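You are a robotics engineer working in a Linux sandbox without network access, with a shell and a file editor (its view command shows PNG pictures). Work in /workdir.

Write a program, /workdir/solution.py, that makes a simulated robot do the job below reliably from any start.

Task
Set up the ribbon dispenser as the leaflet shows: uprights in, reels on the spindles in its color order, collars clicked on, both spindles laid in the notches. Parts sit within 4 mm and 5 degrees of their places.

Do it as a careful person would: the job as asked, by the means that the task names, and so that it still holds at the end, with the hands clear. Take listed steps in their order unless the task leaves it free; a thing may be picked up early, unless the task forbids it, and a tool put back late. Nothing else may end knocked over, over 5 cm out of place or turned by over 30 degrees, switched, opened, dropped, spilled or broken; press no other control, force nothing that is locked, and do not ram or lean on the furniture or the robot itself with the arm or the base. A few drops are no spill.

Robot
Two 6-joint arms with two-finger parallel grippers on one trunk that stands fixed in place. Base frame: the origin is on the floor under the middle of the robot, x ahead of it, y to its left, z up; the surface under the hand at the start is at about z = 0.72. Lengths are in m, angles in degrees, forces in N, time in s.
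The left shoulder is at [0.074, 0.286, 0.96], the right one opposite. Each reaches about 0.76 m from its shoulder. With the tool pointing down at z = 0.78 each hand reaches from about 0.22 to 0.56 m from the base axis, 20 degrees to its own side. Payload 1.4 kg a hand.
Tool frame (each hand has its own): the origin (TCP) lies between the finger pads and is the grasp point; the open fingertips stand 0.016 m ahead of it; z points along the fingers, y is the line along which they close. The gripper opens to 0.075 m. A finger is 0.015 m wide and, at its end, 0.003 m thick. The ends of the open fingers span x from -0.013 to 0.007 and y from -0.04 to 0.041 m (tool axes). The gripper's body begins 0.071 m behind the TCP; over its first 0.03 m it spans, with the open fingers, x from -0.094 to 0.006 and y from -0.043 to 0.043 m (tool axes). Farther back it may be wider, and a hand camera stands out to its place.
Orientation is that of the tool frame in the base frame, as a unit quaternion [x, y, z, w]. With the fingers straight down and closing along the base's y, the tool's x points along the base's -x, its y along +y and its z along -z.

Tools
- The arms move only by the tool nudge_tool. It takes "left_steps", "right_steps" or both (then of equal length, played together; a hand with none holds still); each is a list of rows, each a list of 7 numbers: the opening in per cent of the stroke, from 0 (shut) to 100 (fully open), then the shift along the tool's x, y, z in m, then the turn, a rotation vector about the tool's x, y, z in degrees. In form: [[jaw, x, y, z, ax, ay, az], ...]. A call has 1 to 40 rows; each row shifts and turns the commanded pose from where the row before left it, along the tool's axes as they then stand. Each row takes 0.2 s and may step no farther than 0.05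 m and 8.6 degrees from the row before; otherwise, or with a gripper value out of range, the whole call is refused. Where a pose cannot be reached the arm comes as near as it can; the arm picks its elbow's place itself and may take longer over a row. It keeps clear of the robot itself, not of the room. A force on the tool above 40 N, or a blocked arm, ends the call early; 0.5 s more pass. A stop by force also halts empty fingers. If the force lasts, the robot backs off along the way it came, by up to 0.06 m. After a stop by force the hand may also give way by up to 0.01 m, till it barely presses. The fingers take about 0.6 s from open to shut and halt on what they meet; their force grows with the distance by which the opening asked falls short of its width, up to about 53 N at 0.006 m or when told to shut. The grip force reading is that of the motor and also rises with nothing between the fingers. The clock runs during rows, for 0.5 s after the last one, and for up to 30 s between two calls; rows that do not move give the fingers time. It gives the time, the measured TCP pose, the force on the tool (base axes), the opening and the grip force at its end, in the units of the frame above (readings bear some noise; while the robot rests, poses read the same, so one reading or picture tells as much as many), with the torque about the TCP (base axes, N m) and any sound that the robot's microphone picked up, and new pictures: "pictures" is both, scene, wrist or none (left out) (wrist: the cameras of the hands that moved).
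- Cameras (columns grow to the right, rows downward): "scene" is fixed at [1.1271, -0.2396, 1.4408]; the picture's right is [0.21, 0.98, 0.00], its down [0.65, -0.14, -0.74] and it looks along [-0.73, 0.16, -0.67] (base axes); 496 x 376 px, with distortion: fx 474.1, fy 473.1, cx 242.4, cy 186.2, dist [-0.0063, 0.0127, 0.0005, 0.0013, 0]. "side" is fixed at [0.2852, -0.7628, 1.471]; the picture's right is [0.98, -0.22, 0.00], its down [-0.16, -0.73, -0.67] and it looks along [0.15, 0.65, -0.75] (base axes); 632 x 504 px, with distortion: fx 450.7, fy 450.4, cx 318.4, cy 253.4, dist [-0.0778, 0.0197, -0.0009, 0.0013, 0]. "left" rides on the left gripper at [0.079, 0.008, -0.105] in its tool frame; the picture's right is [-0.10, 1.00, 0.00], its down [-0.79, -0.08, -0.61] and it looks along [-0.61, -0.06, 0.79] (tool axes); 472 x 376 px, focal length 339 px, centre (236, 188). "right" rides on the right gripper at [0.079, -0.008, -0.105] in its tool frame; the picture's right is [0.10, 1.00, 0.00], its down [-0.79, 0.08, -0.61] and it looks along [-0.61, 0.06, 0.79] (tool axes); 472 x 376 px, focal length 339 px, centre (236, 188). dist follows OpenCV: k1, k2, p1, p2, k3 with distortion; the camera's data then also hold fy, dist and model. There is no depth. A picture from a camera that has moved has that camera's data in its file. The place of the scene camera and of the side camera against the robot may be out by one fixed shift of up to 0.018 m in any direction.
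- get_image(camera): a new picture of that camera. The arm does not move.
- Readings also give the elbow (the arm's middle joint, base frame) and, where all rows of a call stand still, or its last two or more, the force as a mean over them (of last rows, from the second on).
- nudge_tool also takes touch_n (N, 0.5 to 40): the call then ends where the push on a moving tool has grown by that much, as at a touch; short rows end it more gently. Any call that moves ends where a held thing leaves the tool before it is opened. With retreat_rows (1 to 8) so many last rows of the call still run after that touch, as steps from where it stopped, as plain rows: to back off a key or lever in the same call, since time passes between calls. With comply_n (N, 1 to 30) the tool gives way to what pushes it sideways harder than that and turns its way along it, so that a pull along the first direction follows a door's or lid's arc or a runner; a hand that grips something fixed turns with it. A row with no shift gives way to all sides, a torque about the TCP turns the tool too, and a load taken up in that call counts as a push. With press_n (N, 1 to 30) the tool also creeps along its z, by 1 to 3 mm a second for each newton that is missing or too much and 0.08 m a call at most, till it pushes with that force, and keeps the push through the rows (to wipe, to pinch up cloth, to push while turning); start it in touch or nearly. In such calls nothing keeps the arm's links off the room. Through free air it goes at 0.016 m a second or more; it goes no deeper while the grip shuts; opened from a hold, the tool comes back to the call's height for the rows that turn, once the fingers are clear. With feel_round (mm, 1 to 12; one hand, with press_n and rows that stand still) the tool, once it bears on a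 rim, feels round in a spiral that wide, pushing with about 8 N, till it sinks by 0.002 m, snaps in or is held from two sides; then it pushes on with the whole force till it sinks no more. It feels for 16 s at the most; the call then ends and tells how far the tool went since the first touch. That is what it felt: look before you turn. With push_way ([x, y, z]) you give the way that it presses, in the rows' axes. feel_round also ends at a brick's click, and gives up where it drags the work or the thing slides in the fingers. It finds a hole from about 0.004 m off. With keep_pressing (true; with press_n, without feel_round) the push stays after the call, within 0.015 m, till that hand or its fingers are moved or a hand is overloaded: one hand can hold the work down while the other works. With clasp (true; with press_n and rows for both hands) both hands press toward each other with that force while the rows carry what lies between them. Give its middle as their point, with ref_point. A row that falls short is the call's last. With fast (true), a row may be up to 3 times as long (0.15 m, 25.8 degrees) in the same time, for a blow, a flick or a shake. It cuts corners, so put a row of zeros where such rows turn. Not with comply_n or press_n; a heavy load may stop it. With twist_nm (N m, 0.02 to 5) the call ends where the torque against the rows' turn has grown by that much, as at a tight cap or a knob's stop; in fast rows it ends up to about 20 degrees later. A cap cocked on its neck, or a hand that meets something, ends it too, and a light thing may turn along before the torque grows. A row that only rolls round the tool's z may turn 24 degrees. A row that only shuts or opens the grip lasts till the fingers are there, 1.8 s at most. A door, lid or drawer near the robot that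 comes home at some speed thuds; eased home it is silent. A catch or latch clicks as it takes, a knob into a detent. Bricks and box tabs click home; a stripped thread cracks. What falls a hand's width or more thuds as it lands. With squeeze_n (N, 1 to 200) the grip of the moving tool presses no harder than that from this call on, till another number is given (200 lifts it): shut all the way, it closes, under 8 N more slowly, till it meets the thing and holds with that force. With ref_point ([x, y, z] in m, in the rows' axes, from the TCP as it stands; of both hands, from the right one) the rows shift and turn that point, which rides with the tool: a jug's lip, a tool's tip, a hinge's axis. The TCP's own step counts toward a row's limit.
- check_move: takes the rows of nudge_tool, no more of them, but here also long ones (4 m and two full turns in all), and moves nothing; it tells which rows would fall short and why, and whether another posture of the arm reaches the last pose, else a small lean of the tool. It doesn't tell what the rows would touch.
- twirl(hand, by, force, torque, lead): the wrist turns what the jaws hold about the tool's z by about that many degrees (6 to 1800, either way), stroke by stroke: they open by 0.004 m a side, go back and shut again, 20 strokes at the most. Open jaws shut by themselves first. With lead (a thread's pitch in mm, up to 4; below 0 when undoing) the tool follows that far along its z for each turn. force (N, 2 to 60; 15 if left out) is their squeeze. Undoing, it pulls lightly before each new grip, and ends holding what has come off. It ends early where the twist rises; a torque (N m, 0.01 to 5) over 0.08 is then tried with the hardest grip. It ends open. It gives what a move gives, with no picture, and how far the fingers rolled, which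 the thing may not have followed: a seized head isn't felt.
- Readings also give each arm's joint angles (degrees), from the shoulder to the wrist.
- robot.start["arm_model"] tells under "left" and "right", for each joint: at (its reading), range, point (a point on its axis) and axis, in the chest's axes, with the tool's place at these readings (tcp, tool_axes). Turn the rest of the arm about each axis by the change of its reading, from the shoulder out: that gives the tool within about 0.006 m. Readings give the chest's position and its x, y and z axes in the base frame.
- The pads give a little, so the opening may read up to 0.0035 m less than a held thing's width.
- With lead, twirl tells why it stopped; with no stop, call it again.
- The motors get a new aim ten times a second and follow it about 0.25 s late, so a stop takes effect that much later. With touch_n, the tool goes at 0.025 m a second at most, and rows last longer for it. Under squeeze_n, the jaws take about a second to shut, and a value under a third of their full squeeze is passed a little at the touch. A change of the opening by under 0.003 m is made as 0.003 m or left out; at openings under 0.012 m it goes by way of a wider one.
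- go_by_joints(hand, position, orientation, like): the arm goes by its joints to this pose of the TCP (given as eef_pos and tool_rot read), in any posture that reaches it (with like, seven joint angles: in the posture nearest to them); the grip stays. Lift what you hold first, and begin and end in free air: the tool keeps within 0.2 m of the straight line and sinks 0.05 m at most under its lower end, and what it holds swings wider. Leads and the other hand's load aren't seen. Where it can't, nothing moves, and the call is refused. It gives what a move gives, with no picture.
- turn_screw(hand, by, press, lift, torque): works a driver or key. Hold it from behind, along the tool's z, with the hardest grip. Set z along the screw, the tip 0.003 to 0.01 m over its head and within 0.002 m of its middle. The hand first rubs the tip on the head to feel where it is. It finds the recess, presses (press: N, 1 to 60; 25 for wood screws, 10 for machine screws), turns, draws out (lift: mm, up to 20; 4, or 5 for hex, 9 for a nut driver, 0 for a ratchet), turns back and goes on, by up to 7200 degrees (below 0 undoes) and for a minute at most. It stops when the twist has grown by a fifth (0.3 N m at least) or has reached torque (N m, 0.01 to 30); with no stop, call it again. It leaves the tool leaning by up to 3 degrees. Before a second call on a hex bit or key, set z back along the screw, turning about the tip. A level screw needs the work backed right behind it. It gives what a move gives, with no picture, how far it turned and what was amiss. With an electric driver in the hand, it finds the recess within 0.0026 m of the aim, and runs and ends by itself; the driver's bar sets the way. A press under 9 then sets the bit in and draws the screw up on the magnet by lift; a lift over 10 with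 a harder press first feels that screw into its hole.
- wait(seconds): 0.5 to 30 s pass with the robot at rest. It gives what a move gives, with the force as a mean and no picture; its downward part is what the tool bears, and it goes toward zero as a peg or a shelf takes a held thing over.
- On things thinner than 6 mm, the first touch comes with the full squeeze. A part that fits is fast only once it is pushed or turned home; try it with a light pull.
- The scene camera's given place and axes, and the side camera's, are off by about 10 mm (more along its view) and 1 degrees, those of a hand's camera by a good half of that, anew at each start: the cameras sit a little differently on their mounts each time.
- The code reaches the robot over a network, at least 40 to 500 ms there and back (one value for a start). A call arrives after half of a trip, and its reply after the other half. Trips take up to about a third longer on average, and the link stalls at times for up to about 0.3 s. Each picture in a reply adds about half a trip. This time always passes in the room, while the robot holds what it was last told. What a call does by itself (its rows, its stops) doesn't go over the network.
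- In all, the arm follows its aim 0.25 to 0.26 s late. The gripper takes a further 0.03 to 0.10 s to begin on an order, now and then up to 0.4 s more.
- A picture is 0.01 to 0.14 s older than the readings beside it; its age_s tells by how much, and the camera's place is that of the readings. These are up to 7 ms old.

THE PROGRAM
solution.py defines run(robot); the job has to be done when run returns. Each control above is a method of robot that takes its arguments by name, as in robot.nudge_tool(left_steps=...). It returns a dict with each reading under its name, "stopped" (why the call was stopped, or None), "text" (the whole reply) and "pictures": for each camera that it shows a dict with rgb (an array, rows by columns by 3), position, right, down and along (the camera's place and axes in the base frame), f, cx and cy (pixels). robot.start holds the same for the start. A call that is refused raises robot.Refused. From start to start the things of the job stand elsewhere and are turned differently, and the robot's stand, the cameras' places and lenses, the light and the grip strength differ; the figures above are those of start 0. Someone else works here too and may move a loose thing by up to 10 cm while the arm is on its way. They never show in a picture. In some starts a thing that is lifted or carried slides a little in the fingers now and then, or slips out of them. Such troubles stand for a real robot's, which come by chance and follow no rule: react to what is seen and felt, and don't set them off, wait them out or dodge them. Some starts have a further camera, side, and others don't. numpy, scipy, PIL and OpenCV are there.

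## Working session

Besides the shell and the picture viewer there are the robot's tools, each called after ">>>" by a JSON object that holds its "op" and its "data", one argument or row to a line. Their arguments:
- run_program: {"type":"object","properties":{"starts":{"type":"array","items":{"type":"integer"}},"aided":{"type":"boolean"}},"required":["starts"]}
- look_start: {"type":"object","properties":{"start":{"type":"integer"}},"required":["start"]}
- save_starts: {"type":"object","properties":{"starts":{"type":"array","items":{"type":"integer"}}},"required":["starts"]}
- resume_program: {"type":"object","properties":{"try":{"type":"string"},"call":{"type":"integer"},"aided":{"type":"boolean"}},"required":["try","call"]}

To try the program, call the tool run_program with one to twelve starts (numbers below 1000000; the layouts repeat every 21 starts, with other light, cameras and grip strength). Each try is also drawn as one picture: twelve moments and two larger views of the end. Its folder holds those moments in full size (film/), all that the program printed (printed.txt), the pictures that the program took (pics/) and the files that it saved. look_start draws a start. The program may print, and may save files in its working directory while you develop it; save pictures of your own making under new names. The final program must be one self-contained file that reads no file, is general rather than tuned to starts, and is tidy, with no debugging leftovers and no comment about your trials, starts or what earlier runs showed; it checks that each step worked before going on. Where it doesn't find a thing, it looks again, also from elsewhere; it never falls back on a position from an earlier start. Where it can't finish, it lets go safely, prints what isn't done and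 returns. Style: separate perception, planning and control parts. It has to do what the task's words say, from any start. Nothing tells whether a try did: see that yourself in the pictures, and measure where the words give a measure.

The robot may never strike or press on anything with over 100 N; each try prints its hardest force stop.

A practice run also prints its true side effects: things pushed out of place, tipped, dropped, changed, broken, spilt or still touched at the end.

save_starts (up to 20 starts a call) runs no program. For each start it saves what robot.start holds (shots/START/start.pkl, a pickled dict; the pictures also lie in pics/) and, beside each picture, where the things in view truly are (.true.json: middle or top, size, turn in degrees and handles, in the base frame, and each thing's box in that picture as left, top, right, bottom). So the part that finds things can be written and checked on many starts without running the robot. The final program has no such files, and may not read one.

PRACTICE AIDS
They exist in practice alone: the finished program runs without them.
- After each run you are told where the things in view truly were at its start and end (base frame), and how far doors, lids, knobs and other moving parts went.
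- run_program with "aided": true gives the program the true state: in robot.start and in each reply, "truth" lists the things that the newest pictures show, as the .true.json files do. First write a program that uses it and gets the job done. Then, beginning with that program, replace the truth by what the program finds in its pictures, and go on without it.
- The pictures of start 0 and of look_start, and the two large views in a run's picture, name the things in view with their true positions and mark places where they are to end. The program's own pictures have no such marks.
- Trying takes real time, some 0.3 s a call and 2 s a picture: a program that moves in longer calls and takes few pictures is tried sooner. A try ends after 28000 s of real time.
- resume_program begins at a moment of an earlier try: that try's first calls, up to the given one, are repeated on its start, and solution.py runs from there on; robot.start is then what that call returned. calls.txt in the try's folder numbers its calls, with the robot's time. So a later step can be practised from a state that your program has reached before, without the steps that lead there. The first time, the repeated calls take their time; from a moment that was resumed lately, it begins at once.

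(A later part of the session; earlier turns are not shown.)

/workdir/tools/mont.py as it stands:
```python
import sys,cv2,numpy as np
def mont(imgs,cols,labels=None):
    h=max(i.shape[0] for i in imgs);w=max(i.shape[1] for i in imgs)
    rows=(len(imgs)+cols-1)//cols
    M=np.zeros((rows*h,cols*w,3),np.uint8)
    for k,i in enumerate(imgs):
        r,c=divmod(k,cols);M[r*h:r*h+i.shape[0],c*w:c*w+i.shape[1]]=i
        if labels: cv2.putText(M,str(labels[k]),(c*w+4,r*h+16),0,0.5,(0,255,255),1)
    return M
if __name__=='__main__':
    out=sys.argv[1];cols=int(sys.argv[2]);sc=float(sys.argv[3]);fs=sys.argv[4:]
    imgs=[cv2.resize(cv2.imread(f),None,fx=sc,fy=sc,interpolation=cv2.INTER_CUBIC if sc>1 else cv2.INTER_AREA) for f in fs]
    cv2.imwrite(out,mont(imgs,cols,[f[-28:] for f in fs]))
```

View /workdir/v/a.jpg

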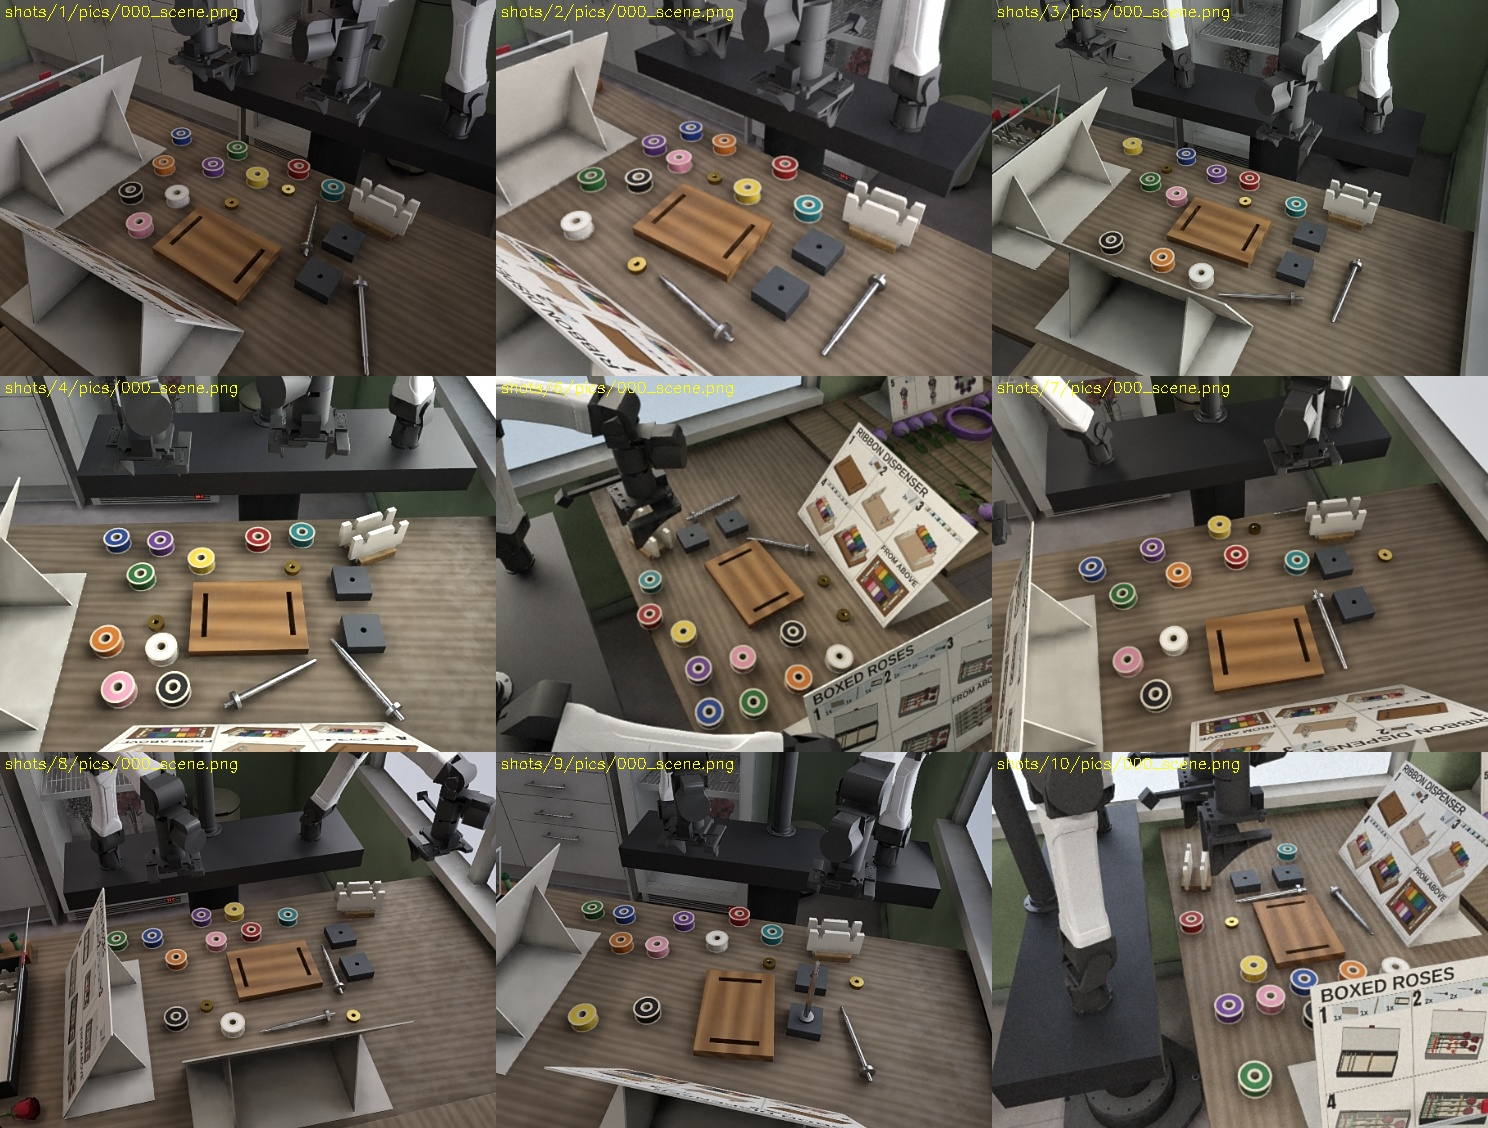

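View /workdir/v/b.jpg

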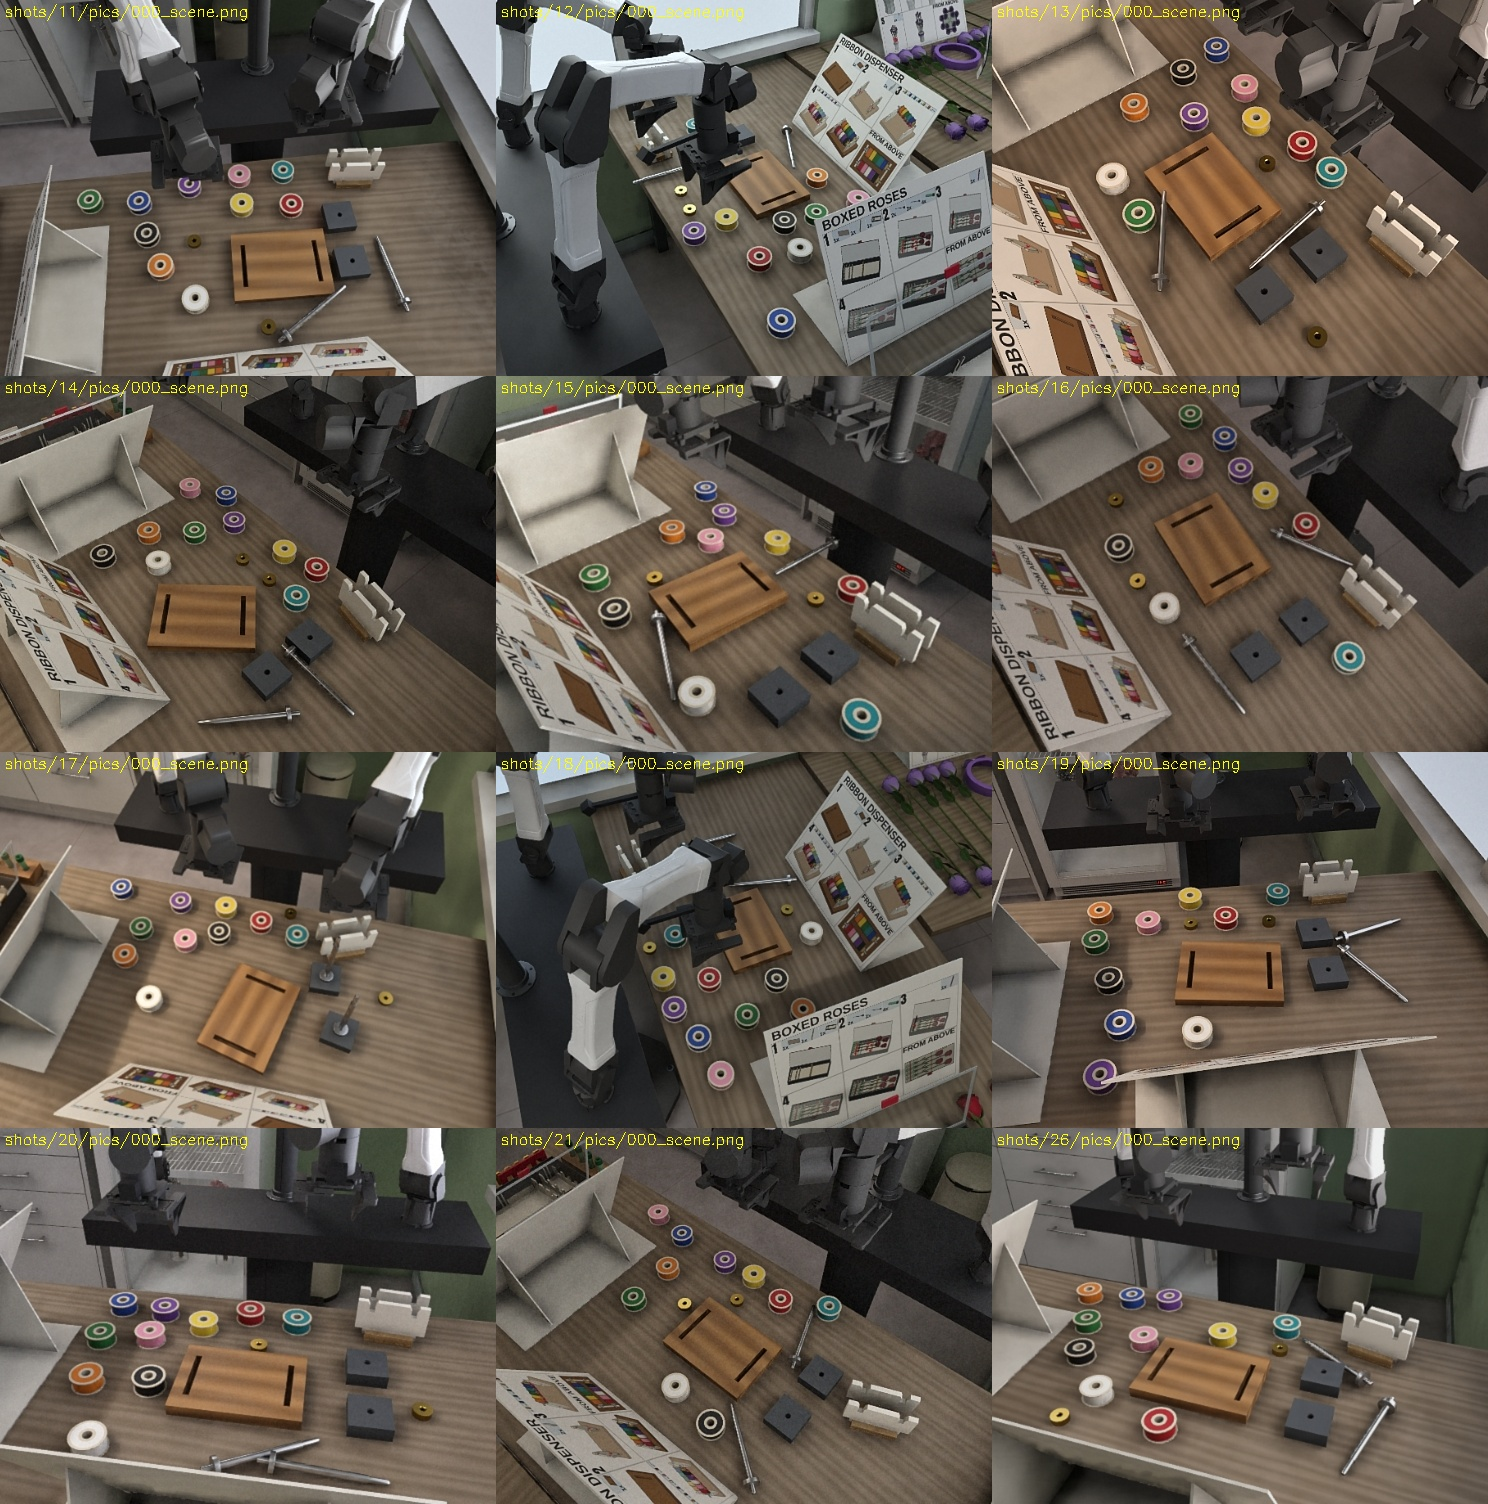

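View /workdir/v/c.jpg

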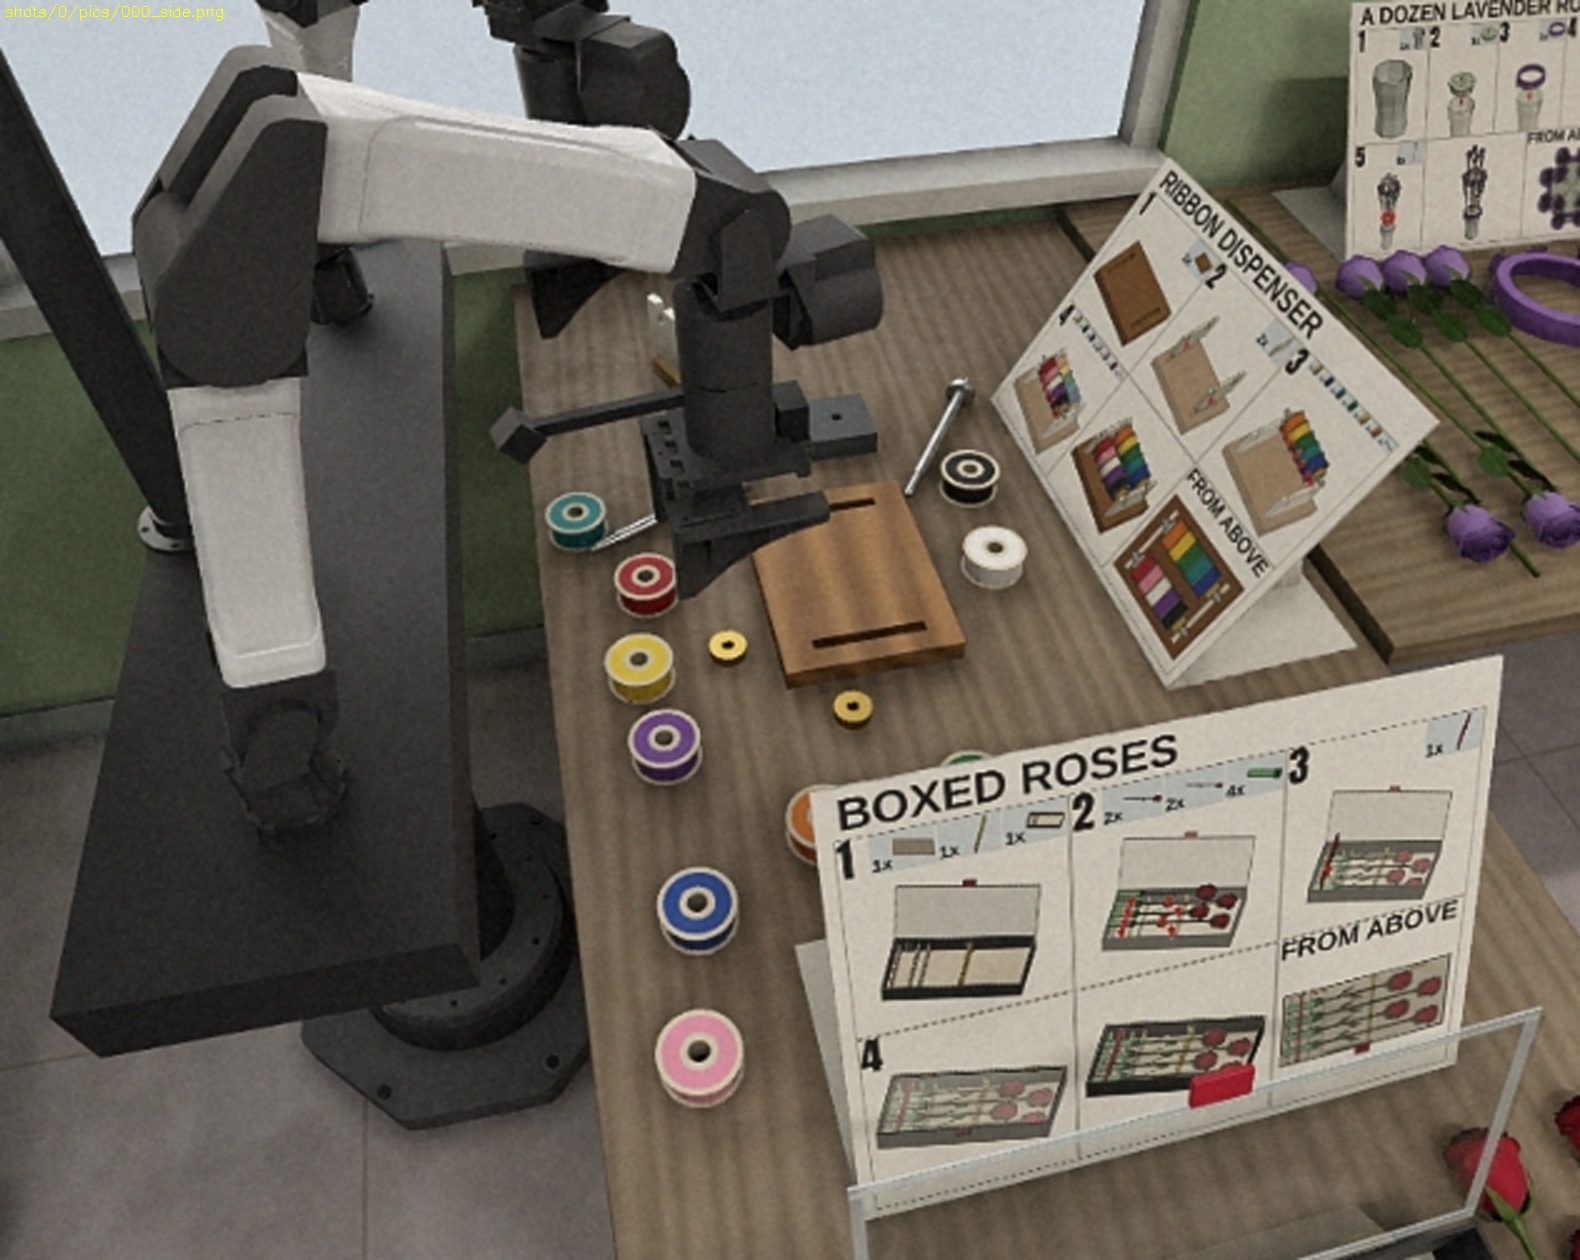

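```bash
cd /workdir; cat > tools/truth.py <<'E'
import json,glob,pickle,os
def things(s):
    out={}
    for f in glob.glob(f'/workdir/shots/{s}/pics/*.true.json'):
        d=json.load(open(f))
        for t in d['things']:
            out[(t['name'],tuple(t.get('centre',t.get('top',[]))))]=t
    return list(out.values())
if __name__=='__main__':
  for s in range(40):
    if not os.path.exists(f'/workdir/shots/{s}'):continue
    T=things(s); st=pickle.load(open(f'/workdir/shots/{s}/start.pkl','rb'))
    print('==',s,list(st['pictures']),st['chest position'],st['pictures']['scene']['position'],{c:p['rgb'].shape[:2] for c,p in st['pictures'].items()},st['pictures']['left']['f'])
    r=[t for t in T if t['name']=='satin reel']
    print('  reels',len(r),' '.join('(%.2f,%.2f)'%tuple(t['centre'][:2])+('T%d'%t['tilt'] if t['tilt'] else '') for t in r))
    print('  ',' | '.join('%s %s y%d t%d'%(t['name'].split()[-1],t['centre'],t['yaw'],t['tilt']) for t in sorted(T,key=lambda t:t['name']) if t['name']!='satin reel'))
E
python3 tools/truth.py | cut -c1-420 | head -75; python3 -c "
import json;print(json.load(open('/workdir/shots/0/pics/000_left.true.json')).keys())"
```

```text
== 0 ['scene', 'right', 'left', 'side'] [-0.0, 0.0, 0.9599] [ 1.1271 -0.2396  1.4408] {'scene': (376, 496), 'right': (376, 472), 'left': (376, 472), 'side': (504, 632)} 339.0
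  reels 10 (0.32,-0.04) (0.29,-0.49) (0.64,-0.08) (0.31,-0.23) (0.66,0.03) (0.42,-0.33) (0.30,-0.14) (0.54,-0.32) (0.26,0.06) (0.31,-0.38)
   upright [0.404, 0.27, 0.765] y-68 t0 | upright [0.444, 0.287, 0.765] y-68 t0 | base [0.5, -0.07, 0.731] y-90 t0 | spindle [0.647, 0.109, 0.731] y-37 t94 | spindle [0.361, 0.056, 0.731] y-70 t94 | collar [0.468, -0.219, 0.726] y51 t0
== 1 ['scene', 'right', 'left', 'side'] [-0.0001, 0.0, 0.96] [0.9988 0.3291 1.3659] {'scene': (376, 496), 'right': (376, 472), 'left': (376, 472), 'side': (504, 632)} 339.0
  reels 10 (0.26,-0.00) (0.64,-0.20) (0.52,-0.20) (0.38,-0.19) (0.57,-0.30) (0.45,-0.31) (0.35,-0.07) (0.28,-0.18) (0.28,0.10) (0.32,-0.36)
   upright [0.293, 0.235, 0.765] y-95 t0 | upright [0.337, 0.232, 0.765] y-95 t0 | base [0.597, -0.017, 0.731] y89 t0 | spindle [0.581, 0.299, 0.731] y117 t94 | spindle [0.421, 0.117, 0.731] y-73 t94 | collar [0.46, -0.077, 0.726] y-57 t0
== 2 ['scene', 'right', 'left', 'side'] [-0.0001, -0.0, 0.96] [0.9135 0.5494 1.3581] {'scene': (376, 496), 'right': (376, 472), 'left': (376, 472), 'side': (504, 632)} 339.0
  reels 10 (0.20,0.10) (0.34,-0.10) (0.61,-0.11) (0.33,-0.20) (0.44,-0.12) (0.22,-0.07) (0.32,0.09) (0.51,-0.20) (0.29,0.22) (0.23,-0.17)
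   upright [0.227, 0.351, 0.765] y-85 t0 | upright [0.271, 0.355, 0.765] y-85 t0 | base [0.461, 0.088, 0.731] y-83 t0 | spindle [0.449, 0.41, 0.731] y89 t94 | spindle [0.605, 0.199, 0.731] y-8 t94 | collar [0.326, -0.001, 0.726] y96 t0
== 3 ['scene', 'right', 'left', 'side'] [-0.0001, 0.0003, 0.96] [1.3185 0.4239 1.6453] {'scene': (376, 496), 'right': (376, 472), 'left': (376, 472), 'side': (504, 632)} 339.0
  reels 10 (0.29,0.02) (0.43,-0.13) (0.66,0.06) (0.30,-0.07) (0.65,-0.19) (0.65,-0.05) (0.28,-0.37) (0.41,-0.23) (0.34,0.18) (0.26,-0.19)
   upright [0.277, 0.314, 0.765] y-92 t0 | upright [0.321, 0.313, 0.765] y-92 t0 | base [0.5, 0.03, 0.731] y-90 t0 | spindle [0.553, 0.369, 0.731] y87 t94 | spindle [0.653, 0.198, 0.731] y17 t94 | collar [0.331, -0.221, 0.726] y-101 t0
== 4 ['scene', 'right', 'left', 'side'] [0.0, 0.0, 0.96] [ 0.95   -0.0857  1.4818] {'scene': (376, 496), 'right': (376, 472), 'left': (376, 472), 'side': (504, 632)} 339.0
  reels 10 (0.25,-0.04) (0.60,-0.30) (0.52,-0.23) (0.25,-0.26) (0.60,-0.20) (0.50,-0.34) (0.31,-0.17) (0.35,-0.29) (0.24,0.06) (0.24,-0.36)
   upright [0.251, 0.193, 0.765] y-69 t0 | upright [0.292, 0.209, 0.765] y-69 t0 | base [0.45, -0.07, 0.731] y-90 t0 | spindle [0.588, -0.032, 0.731] y-153 t94 | spindle [0.582, 0.132, 0.731] y-66 t94 | collar [0.458, -0.249, 0.726] y-1 t0
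== 6 ['scene', 'right', 'left', 'side'] [-0.0, -0.0, 0.9599] [ 0.2225 -0.5044  1.6068] {'scene': (376, 496), 'right': (376, 472), 'left': (376, 472), 'side': (504, 632)} 339.0
  reels 10 (0.28,0.11) (0.43,-0.09) (0.62,-0.19) (0.33,-0.07) (0.56,-0.09) (0.51,-0.19) (0.34,0.03) (0.40,-0.19) (0.32,0.20) (0.31,-0.17)
   upright [0.347, 0.33, 0.765] y-73 t0 | upright [0.389, 0.343, 0.765] y-73 t0 | base [0.552, 0.09, 0.731] y-85 t0 | spindle [0.677, 0.164, 0.731] y-136 t94 | spindle [0.581, 0.383, 0.731] y102 t94 | collar [0.713, 0.009, 0.726] y-167 t0
== 7 ['scene', 'right', 'left', 'side'] [0.0, 0.0, 0.9602] [ 0.9662 -0.1689  1.5751] {'scene': (376, 496), 'right': (376, 472), 'left': (376, 472), 'side': (504, 632)} 339.0
  reels 10 (0.35,-0.03) (0.56,-0.30) (0.54,-0.20) (0.28,-0.22) (0.65,-0.26) (0.37,-0.17) (0.25,-0.04) (0.40,-0.30) (0.41,0.11) (0.31,-0.36)
   upright [0.295, 0.236, 0.765] y-95 t0 | upright [0.339, 0.231, 0.765] y-95 t0 | base [0.596, -0.028, 0.731] y86 t0 | spindle [0.236, 0.201, 0.731] y-4 t94 | spindle [0.585, 0.125, 0.731] y91 t94 | collar [0.43, 0.326, 0.726] y97 t0
== 8 ['scene', 'right', 'left', 'side'] [-0.0, -0.0, 0.9601] [ 1.2859 -0.2     1.7377] {'scene': (376, 496), 'right': (376, 472), 'left': (376, 472), 'side': (504, 632)} 339.0
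  reels 10 (0.30,0.06) (0.32,-0.05) (0.60,-0.06) (0.21,-0.07) (0.55,-0.19) (0.36,-0.16) (0.21,0.03) (0.25,-0.32) (0.27,0.17) (0.26,-0.22)
   upright [0.246, 0.392, 0.765] y-100 t0 | upright [0.289, 0.385, 0.765] y-100 t0 | base [0.45, 0.08, 0.731] y-90 t0 | spindle [0.481, 0.23, 0.731] y-95 t94 | spindle [0.628, 0.093, 0.731] y1 t94 | collar [0.525, -0.112, 0.726] y175 t0
== 9 ['scene', 'right', 'left', 'side'] [0.0, -0.0001, 0.96] [1.0993 0.0808 1.4595] {'scene': (376, 496), 'right': (376, 472), 'left': (376, 472), 'side': (504, 632)} 339.0
  reels 10 (0.24,-0.07) (0.40,-0.24) (0.35,-0.10) (0.29,-0.21) (0.60,-0.20) (0.41,-0.34) (0.64,-0.32) (0.30,-0.47) (0.29,0.03) (0.30,-0.38)
   upright [0.281, 0.184, 0.765] y-84 t0 | upright [0.325, 0.189, 0.765] y-84 t0 | base [0.556, -0.007, 0.731] y7 t0 | spindle [0.576, 0.246, 0.731] y-73 t94 | spindle [0.55, 0.14, 0.822] y-91 t0 | collar [0.407, 0.25, 0.726] y-28 t0
== 10 ['scene', 'right', 'left', 'side'] [-0.0001, -0.0002, 0.96] [ 0.2042 -0.8074  1.4145] {'scene': (376, 496), 'right': (376, 472), 'left': (376, 472), 'side': (504, 632)} 339.0
  reels 10 (0.26,0.01) (0.38,-0.27) (0.66,-0.25) (0.30,-0.27) (0.46,-0.33) (0.57,-0.24) (0.37,-0.18) (0.31,-0.43) (0.58,0.26) (0.46,-0.24)
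   upright [0.278, 0.196, 0.765] y-102 t0 | upright [0.321, 0.187, 0.765] y-102 t0 | base [0.5, -0.07, 0.731] y-90 t0 | spindle [0.658, -0.031, 0.731] y10 t94 | spindle [0.478, 0.071, 0.731] y-93 t94 | collar [0.389, 0.284, 0.726] y-79 t0
== 11 ['scene', 'right', 'left', 'side'] [0.0, 0.0, 0.9599] [ 0.8654 -0.1446  1.6336] {'scene': (376, 496), 'right': (376, 472), 'left': (376, 472), 'side': (504, 632)} 339.0
  reels 10 (0.33,0.04) (0.23,-0.08) (0.54,-0.21) (0.24,-0.21) (0.37,-0.32) (0.45,-0.29) (0.31,-0.09) (0.26,-0.46) (0.23,0.03) (0.28,-0.34)
   upright [0.229, 0.211, 0.765] y-95 t0 | upright [0.273, 0.206, 0.765] y-95 t0 | base [0.479, -0.016, 0.731] y-92 t0 | spindle [0.6, 0.032, 0.741] y-152 t86 | spindle [0.526, 0.229, 0.731] y-87 t94 | collar [0.394, -0.209, 0.726] y167 t0
== 12 ['scene', 'right', 'left', 'side'] [0.0001, -0.0, 0.96] [ 0.0597 -0.9152  1.625 ] {'scene': (376, 496), 'right': (376, 472), 'left': (376, 472), 'side': (504, 632)} 339.0
  reels 10 (0.46,-0.25) (0.78,-0.20) (0.55,-0.28) (0.36,-0.11) (0.57,-0.18) (0.74,-0.08) (0.45,-0.10) (0.65,-0.20) (0.55,0.30) (0.41,-0.42)
   upright [0.374, 0.255, 0.765] y-89 t0 | upright [0.418, 0.256, 0.765] y-89 t0 | base [0.6, -0.02, 0.731] y-90 t0 | spindle [0.388, 0.142, 0.731] y-98 t94 | spindle [0.753, 0.083, 0.731] y-24 t94 | collar [0.386, -0.019, 0.726] y-24 t0
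== 13 ['scene', 'right', 'left', 'side'] [0.0, -0.0001, 0.96] [0.742  0.5788 1.546 ] {'scene': (376, 496), 'right': (376, 472), 'left': (376, 472), 'side': (504, 632)} 339.0
  reels 10 (0.29,0.15) (0.29,-0.04) (0.63,-0.01) (0.42,-0.04) (0.37,-0.16) (0.51,-0.14) (0.33,0.05) (0.63,0.09) (0.29,0.23) (0.27,-0.17)
   upright [0.271, 0.417, 0.765] y-85 t0 | upright [0.314, 0.421, 0.765] y-85 t0 | base [0.5, 0.13, 0.731] y-90 t0 | spindle [0.44, 0.282, 0.731] y97 t94 | spindle [0.627, 0.161, 0.741] y-36 t86 | collar [0.52, 0.45, 0.726] y22 t0
== 14 ['scene', 'right', 'left', 'side'] [0.0001, 0.0001, 0.96] [0.9416 0.4544 1.5157] {'scene': (376, 496), 'right': (376, 472), 'left': (376, 472), 'side': (504, 632)} 339.0
  reels 10 (0.37,0.07) (0.42,-0.36) (0.64,-0.19) (0.42,-0.18) (0.73,-0.29) (0.61,-0.29) (0.39,-0.02) (0.52,-0.21) (0.47,0.10) (0.37,-0.27)
   upright [0.364, 0.236, 0.765] y-101 t0 | upright [0.407, 0.227, 0.765] y-101 t0 | base [0.654, 0.006, 0.731] y138 t0 | spindle [0.727, 0.236, 0.731] y54 t94 | spindle [0.575, 0.262, 0.731] y-178 t94 | collar [0.48, -0.069, 0.726] y-14 t0
== 15 ['scene', 'right', 'left', 'side'] [0.0, 0.0001, 0.9598] [0.8557 0.5368 1.374 ] {'scene': (376, 496), 'right': (376, 472), 'left': (376, 472), 'side': (504, 632)} 339.0
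  reels 10 (0.27,0.16) (0.39,-0.14) (0.64,0.16) (0.30,-0.20) (0.66,-0.08) (0.43,-0.23) (0.28,-0.04) (0.64,-0.20) (0.48,0.35) (0.27,-0.31)
   upright [0.288, 0.28, 0.765] y-90 t0 | upright [0.332, 0.28, 0.765] y-90 t0 | base [0.48, 0.006, 0.731] y175 t0 | spindle [0.25, 0.029, 0.726] y88 t90 | spindle [0.635, 0.054, 0.731] y155 t94 | collar [0.337, 0.131, 0.726] y-111 t0
== 16 ['scene', 'right', 'left', 'side'] [-0.0, -0.0001, 0.9599] [0.7295 0.4674 1.6315] {'scene': (376, 496), 'right': (376, 472), 'left': (376, 472), 'side': (504, 632)} 339.0
  reels 10 (0.28,0.13) (0.39,-0.15) (0.63,0.11) (0.30,-0.07) (0.63,-0.06) (0.47,-0.20) (0.30,0.01) (0.30,-0.28) (0.41,0.40) (0.28,-0.17)
   upright [0.262, 0.339, 0.765] y-86 t0 | upright [0.306, 0.342, 0.765] y-86 t0 | base [0.474, 0.049, 0.731] y-95 t0 | spindle [0.302, 0.176, 0.731] y-150 t94 | spindle [0.628, 0.271, 0.731] y-177 t94 | collar [0.577, -0.178, 0.726] y-177 t0
== 17 ['scene', 'right', 'left', 'side'] [-0.0, 0.0, 0.9601] [0.916  0.1257 1.6028] {'scene': (376, 496), 'right': (376, 472), 'left': (376, 472), 'side': (504, 632)} 339.0
  reels 10 (0.31,0.01) (0.41,-0.17) (0.58,-0.20) (0.29,-0.22) (0.36,-0.09) (0.48,-0.30) (0.28,-0.09) (0.40,-0.29) (0.33,0.11) (0.28,-0.39)
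   upright [0.304, 0.217, 0.765] y-66 t0 | upright [0.344, 0.235, 0.765] y-66 t0 | base [0.565, 0.041, 0.731] y-12 t0 | spindle [0.435, 0.195, 0.822] y-87 t0 | spindle [0.559, 0.242, 0.822] y-100 t0 | collar [0.451, 0.34, 0.726] y55 t0
== 18 ['scene', 'right', 'left', 'side'] [0.0002, -0.0001, 0.9599] [ 0.1819 -0.6841  1.8221] {'scene': (376, 496), 'right': (376, 472), 'left': (376, 472), 'side': (504, 632)} 339.0
  reels 10 (0.36,-0.09) (0.30,-0.32) (0.66,-0.05) (0.26,-0.13) (0.51,-0.15) (0.54,-0.25) (0.26,-0.04) (0.41,-0.21) (0.33,0.07) (0.29,-0.22)
   upright [0.269, 0.299, 0.765] y-82 t0 | upright [0.313, 0.305, 0.765] y-82 t0 | base [0.503, 0.021, 0.731] y-89 t0 | spindle [0.607, 0.151, 0.731] y-109 t94 | spindle [0.516, 0.356, 0.731] y93 t94 | collar [0.631, 0.041, 0.726] y-10 t0
== 19 ['scene', 'right', 'left', 'side'] [-0.0, 0.0002, 0.96] [ 1.1801 -0.0718  1.4837] {'scene': (376, 496), 'right': (376, 472), 'left': (376, 472), 'side': (504, 632)} 339.0
  reels 10 (0.40,-0.00) (0.40,-0.18) (0.71,-0.09) (0.78,-0.27) (0.56,-0.27) (0.35,-0.30) (0.32,-0.08) (0.45,-0.30) (0.33,0.14) (0.67,-0.24)
   upright [0.308, 0.258, 0.765] y-89 t0 | upright [0.352, 0.259, 0.765] y-89 t0 | base [0.567, -0.01, 0.731] y-98 t0 | spindle [0.603, 0.288, 0.731] y124 t94 | spindle [0.476, 0.325, 0.731] y-161 t94 | collar [0.418, 0.1, 0.726] y-19 t0
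== 20 ['scene', 'right', 'left', 'side'] [0.0, -0.0001, 0.9598] [1.1459 0.0901 1.3309] {'scene': (376, 496), 'right': (376, 472), 'left': (376, 472), 'side': (504, 632)} 339.0
  reels 10 (0.29,-0.03) (0.39,-0.21) (0.66,-0.23) (0.31,-0.21) (0.52,-0.18) (0.53,-0.28) (0.34,-0.12) (0.41,-0.31) (0.30,0.06) (0.30,-0.30)
   upright [0.273, 0.246, 0.765] y-96 t0 | upright [0.317, 0.241, 0.765] y-96 t0 | base [0.5, -0.02, 0.731] y-90 t0 | spindle [0.644, 0.036, 0.731] y-151 t94 | spindle [0.66, 0.124, 0.731] y-180 t94 | collar [0.385, -0.003, 0.726] y18 t0
== 21 ['scene', 'right', 'left', 'side'] [0.0, -0.0001, 0.9601] [0.8466 0.2908 1.5957] {'scene': (376, 496), 'right': (376, 472), 'left': (376, 472), 'side': (504, 632)} 339.0
  reels 10 (0.32,-0.04) (0.29,-0.49) (0.64,-0.08) (0.31,-0.23) (0.66,0.03) (0.42,-0.33) (0.30,-0.14) (0.54,-0.32) (0.26,0.06) (0.31,-0.38)
   upright [0.404, 0.27, 0.765] y-68 t0 | upright [0.444, 0.287, 0.765] y-68 t0 | base [0.5, -0.07, 0.731] y-90 t0 | spindle [0.647, 0.109, 0.731] y-37 t94 | spindle [0.361, 0.056, 0.731] y-70 t94 | collar [0.468, -0.219, 0.726] y51 t0
== 22 ['scene', 'right', 'left', 'side'] [0.0002, 0.0001, 0.9602] [ 1.0082 -0.1083  1.4671] {'scene': (376, 496), 'right': (376, 472), 'left': (376, 472), 'side': (504, 632)} 339.0
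  reels 10 (0.26,-0.00) (0.64,-0.20) (0.52,-0.20) (0.38,-0.19) (0.57,-0.30) (0.45,-0.31) (0.35,-0.07) (0.28,-0.18) (0.28,0.10) (0.32,-0.36)
   upright [0.293, 0.235, 0.765] y-95 t0 | upright [0.337, 0.232, 0.765] y-95 t0 | base [0.597, -0.017, 0.731] y89 t0 | spindle [0.581, 0.299, 0.731] y117 t94 | spindle [0.421, 0.117, 0.731] y-73 t94 | collar [0.46, -0.077, 0.726] y-57 t0
== 23 ['scene', 'right', 'left', 'side'] [-0.0, -0.0001, 0.9601] [1.0786 0.154  1.3704] {'scene': (376, 496), 'right': (376, 472), 'left': (376, 472), 'side': (504, 632)} 339.0
  reels 10 (0.20,0.10) (0.34,-0.10) (0.61,-0.11) (0.33,-0.20) (0.44,-0.12) (0.22,-0.07) (0.32,0.09) (0.51,-0.20) (0.29,0.22) (0.23,-0.17)
   upright [0.227, 0.351, 0.765] y-85 t0 | upright [0.271, 0.355, 0.765] y-85 t0 | base [0.461, 0.088, 0.731] y-83 t0 | spindle [0.449, 0.41, 0.731] y89 t94 | spindle [0.605, 0.199, 0.731] y-8 t94 | collar [0.326, -0.001, 0.726] y96 t0
== 24 ['scene', 'right', 'left', 'side'] [-0.0001, 0.0001, 0.9601] [ 0.9668 -0.086   1.5859] {'scene': (376, 496), 'right': (376, 472), 'left': (376, 472), 'side': (504, 632)} 339.0
  reels 10 (0.29,0.02) (0.43,-0.13) (0.66,0.06) (0.30,-0.07) (0.65,-0.19) (0.65,-0.05) (0.28,-0.37) (0.41,-0.23) (0.34,0.18) (0.26,-0.19)
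   upright [0.277, 0.314, 0.765] y-92 t0 | upright [0.321, 0.313, 0.765] y-92 t0 | base [0.5, 0.03, 0.731] y-90 t0 | spindle [0.553, 0.369, 0.731] y87 t94 | spindle [0.653, 0.198, 0.731] y17 t94 | collar [0.331, -0.221, 0.726] y-101 t0
== 25 ['scene', 'right', 'left', 'side'] [-0.0001, 0.0001, 0.9601] [ 0.1604 -0.5637  1.4968] {'scene': (376, 496), 'right': (376, 472), 'left': (376, 472), 'side': (504, 632)} 339.0
  reels 10 (0.25,-0.04) (0.60,-0.30) (0.52,-0.23) (0.25,-0.26) (0.60,-0.20) (0.50,-0.34) (0.31,-0.17) (0.35,-0.29) (0.24,0.06) (0.24,-0.36)
   upright [0.251, 0.193, 0.765] y-69 t0 | upright [0.292, 0.209, 0.765] y-69 t0 | base [0.45, -0.07, 0.731] y-90 t0 | spindle [0.588, -0.032, 0.731] y-153 t94 | spindle [0.582, 0.132, 0.731] y-66 t94 | collar [0.458, -0.249, 0.726] y-1 t0
dict_keys(['time_s', 'things'])
```

>>> {"op": "look_start", "data": {
  "start": 9
}}

```text
clock: 0.0
left_eef_pos: [0.3565, 0.1684, 0.9445]
left_tool_rot: [0.0, 1.0, 0.005, -0.004]
left_ft_force: [-0.6, -0.5, -0.2]
left_wrist_torque: [-0.02, 0.0, 0.0]
left_width: 0.075
left_grip_force: 0.1
left_joint angles: [21.3, 21.4, 0.0, 87.3, 72.0, 90.4, 21.3]
left_elbow: [0.168, 0.2581, 1.206]
right_eef_pos: [0.2981, -0.1512, 0.9692]
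right_tool_rot: [0.0, 1.0, 0.005, 0.001]
right_ft_force: [0.7, -0.5, 0.0]
right_wrist_torque: [0.05, 0.03, 0.02]
right_width: 0.075
right_grip_force: 0.0
right_joint angles: [27.6, 9.9, 0.0, 96.3, 73.5, 89.6, 27.6]
right_elbow: [0.1177, -0.27, 1.2199]
chest position: [0.0, -0.0001, 0.96]
chest axes: [[1.0, -0.0002, 0.0], [0.0002, 1.0, 0.0], [0.0, 0.0, 1.0]]
pictures: runs/003_start9/pics/000_scene.png, runs/003_start9/pics/000_right.png, runs/003_start9/pics/000_left.png, runs/003_start9/pics/000_side.png
```

```bash
cd /workdir; python3 tools/mont.py v/a.jpg 2 1.6 runs/003_start9/pics/000_{scene,side,left,right}.png
```

```text
(no output)
```

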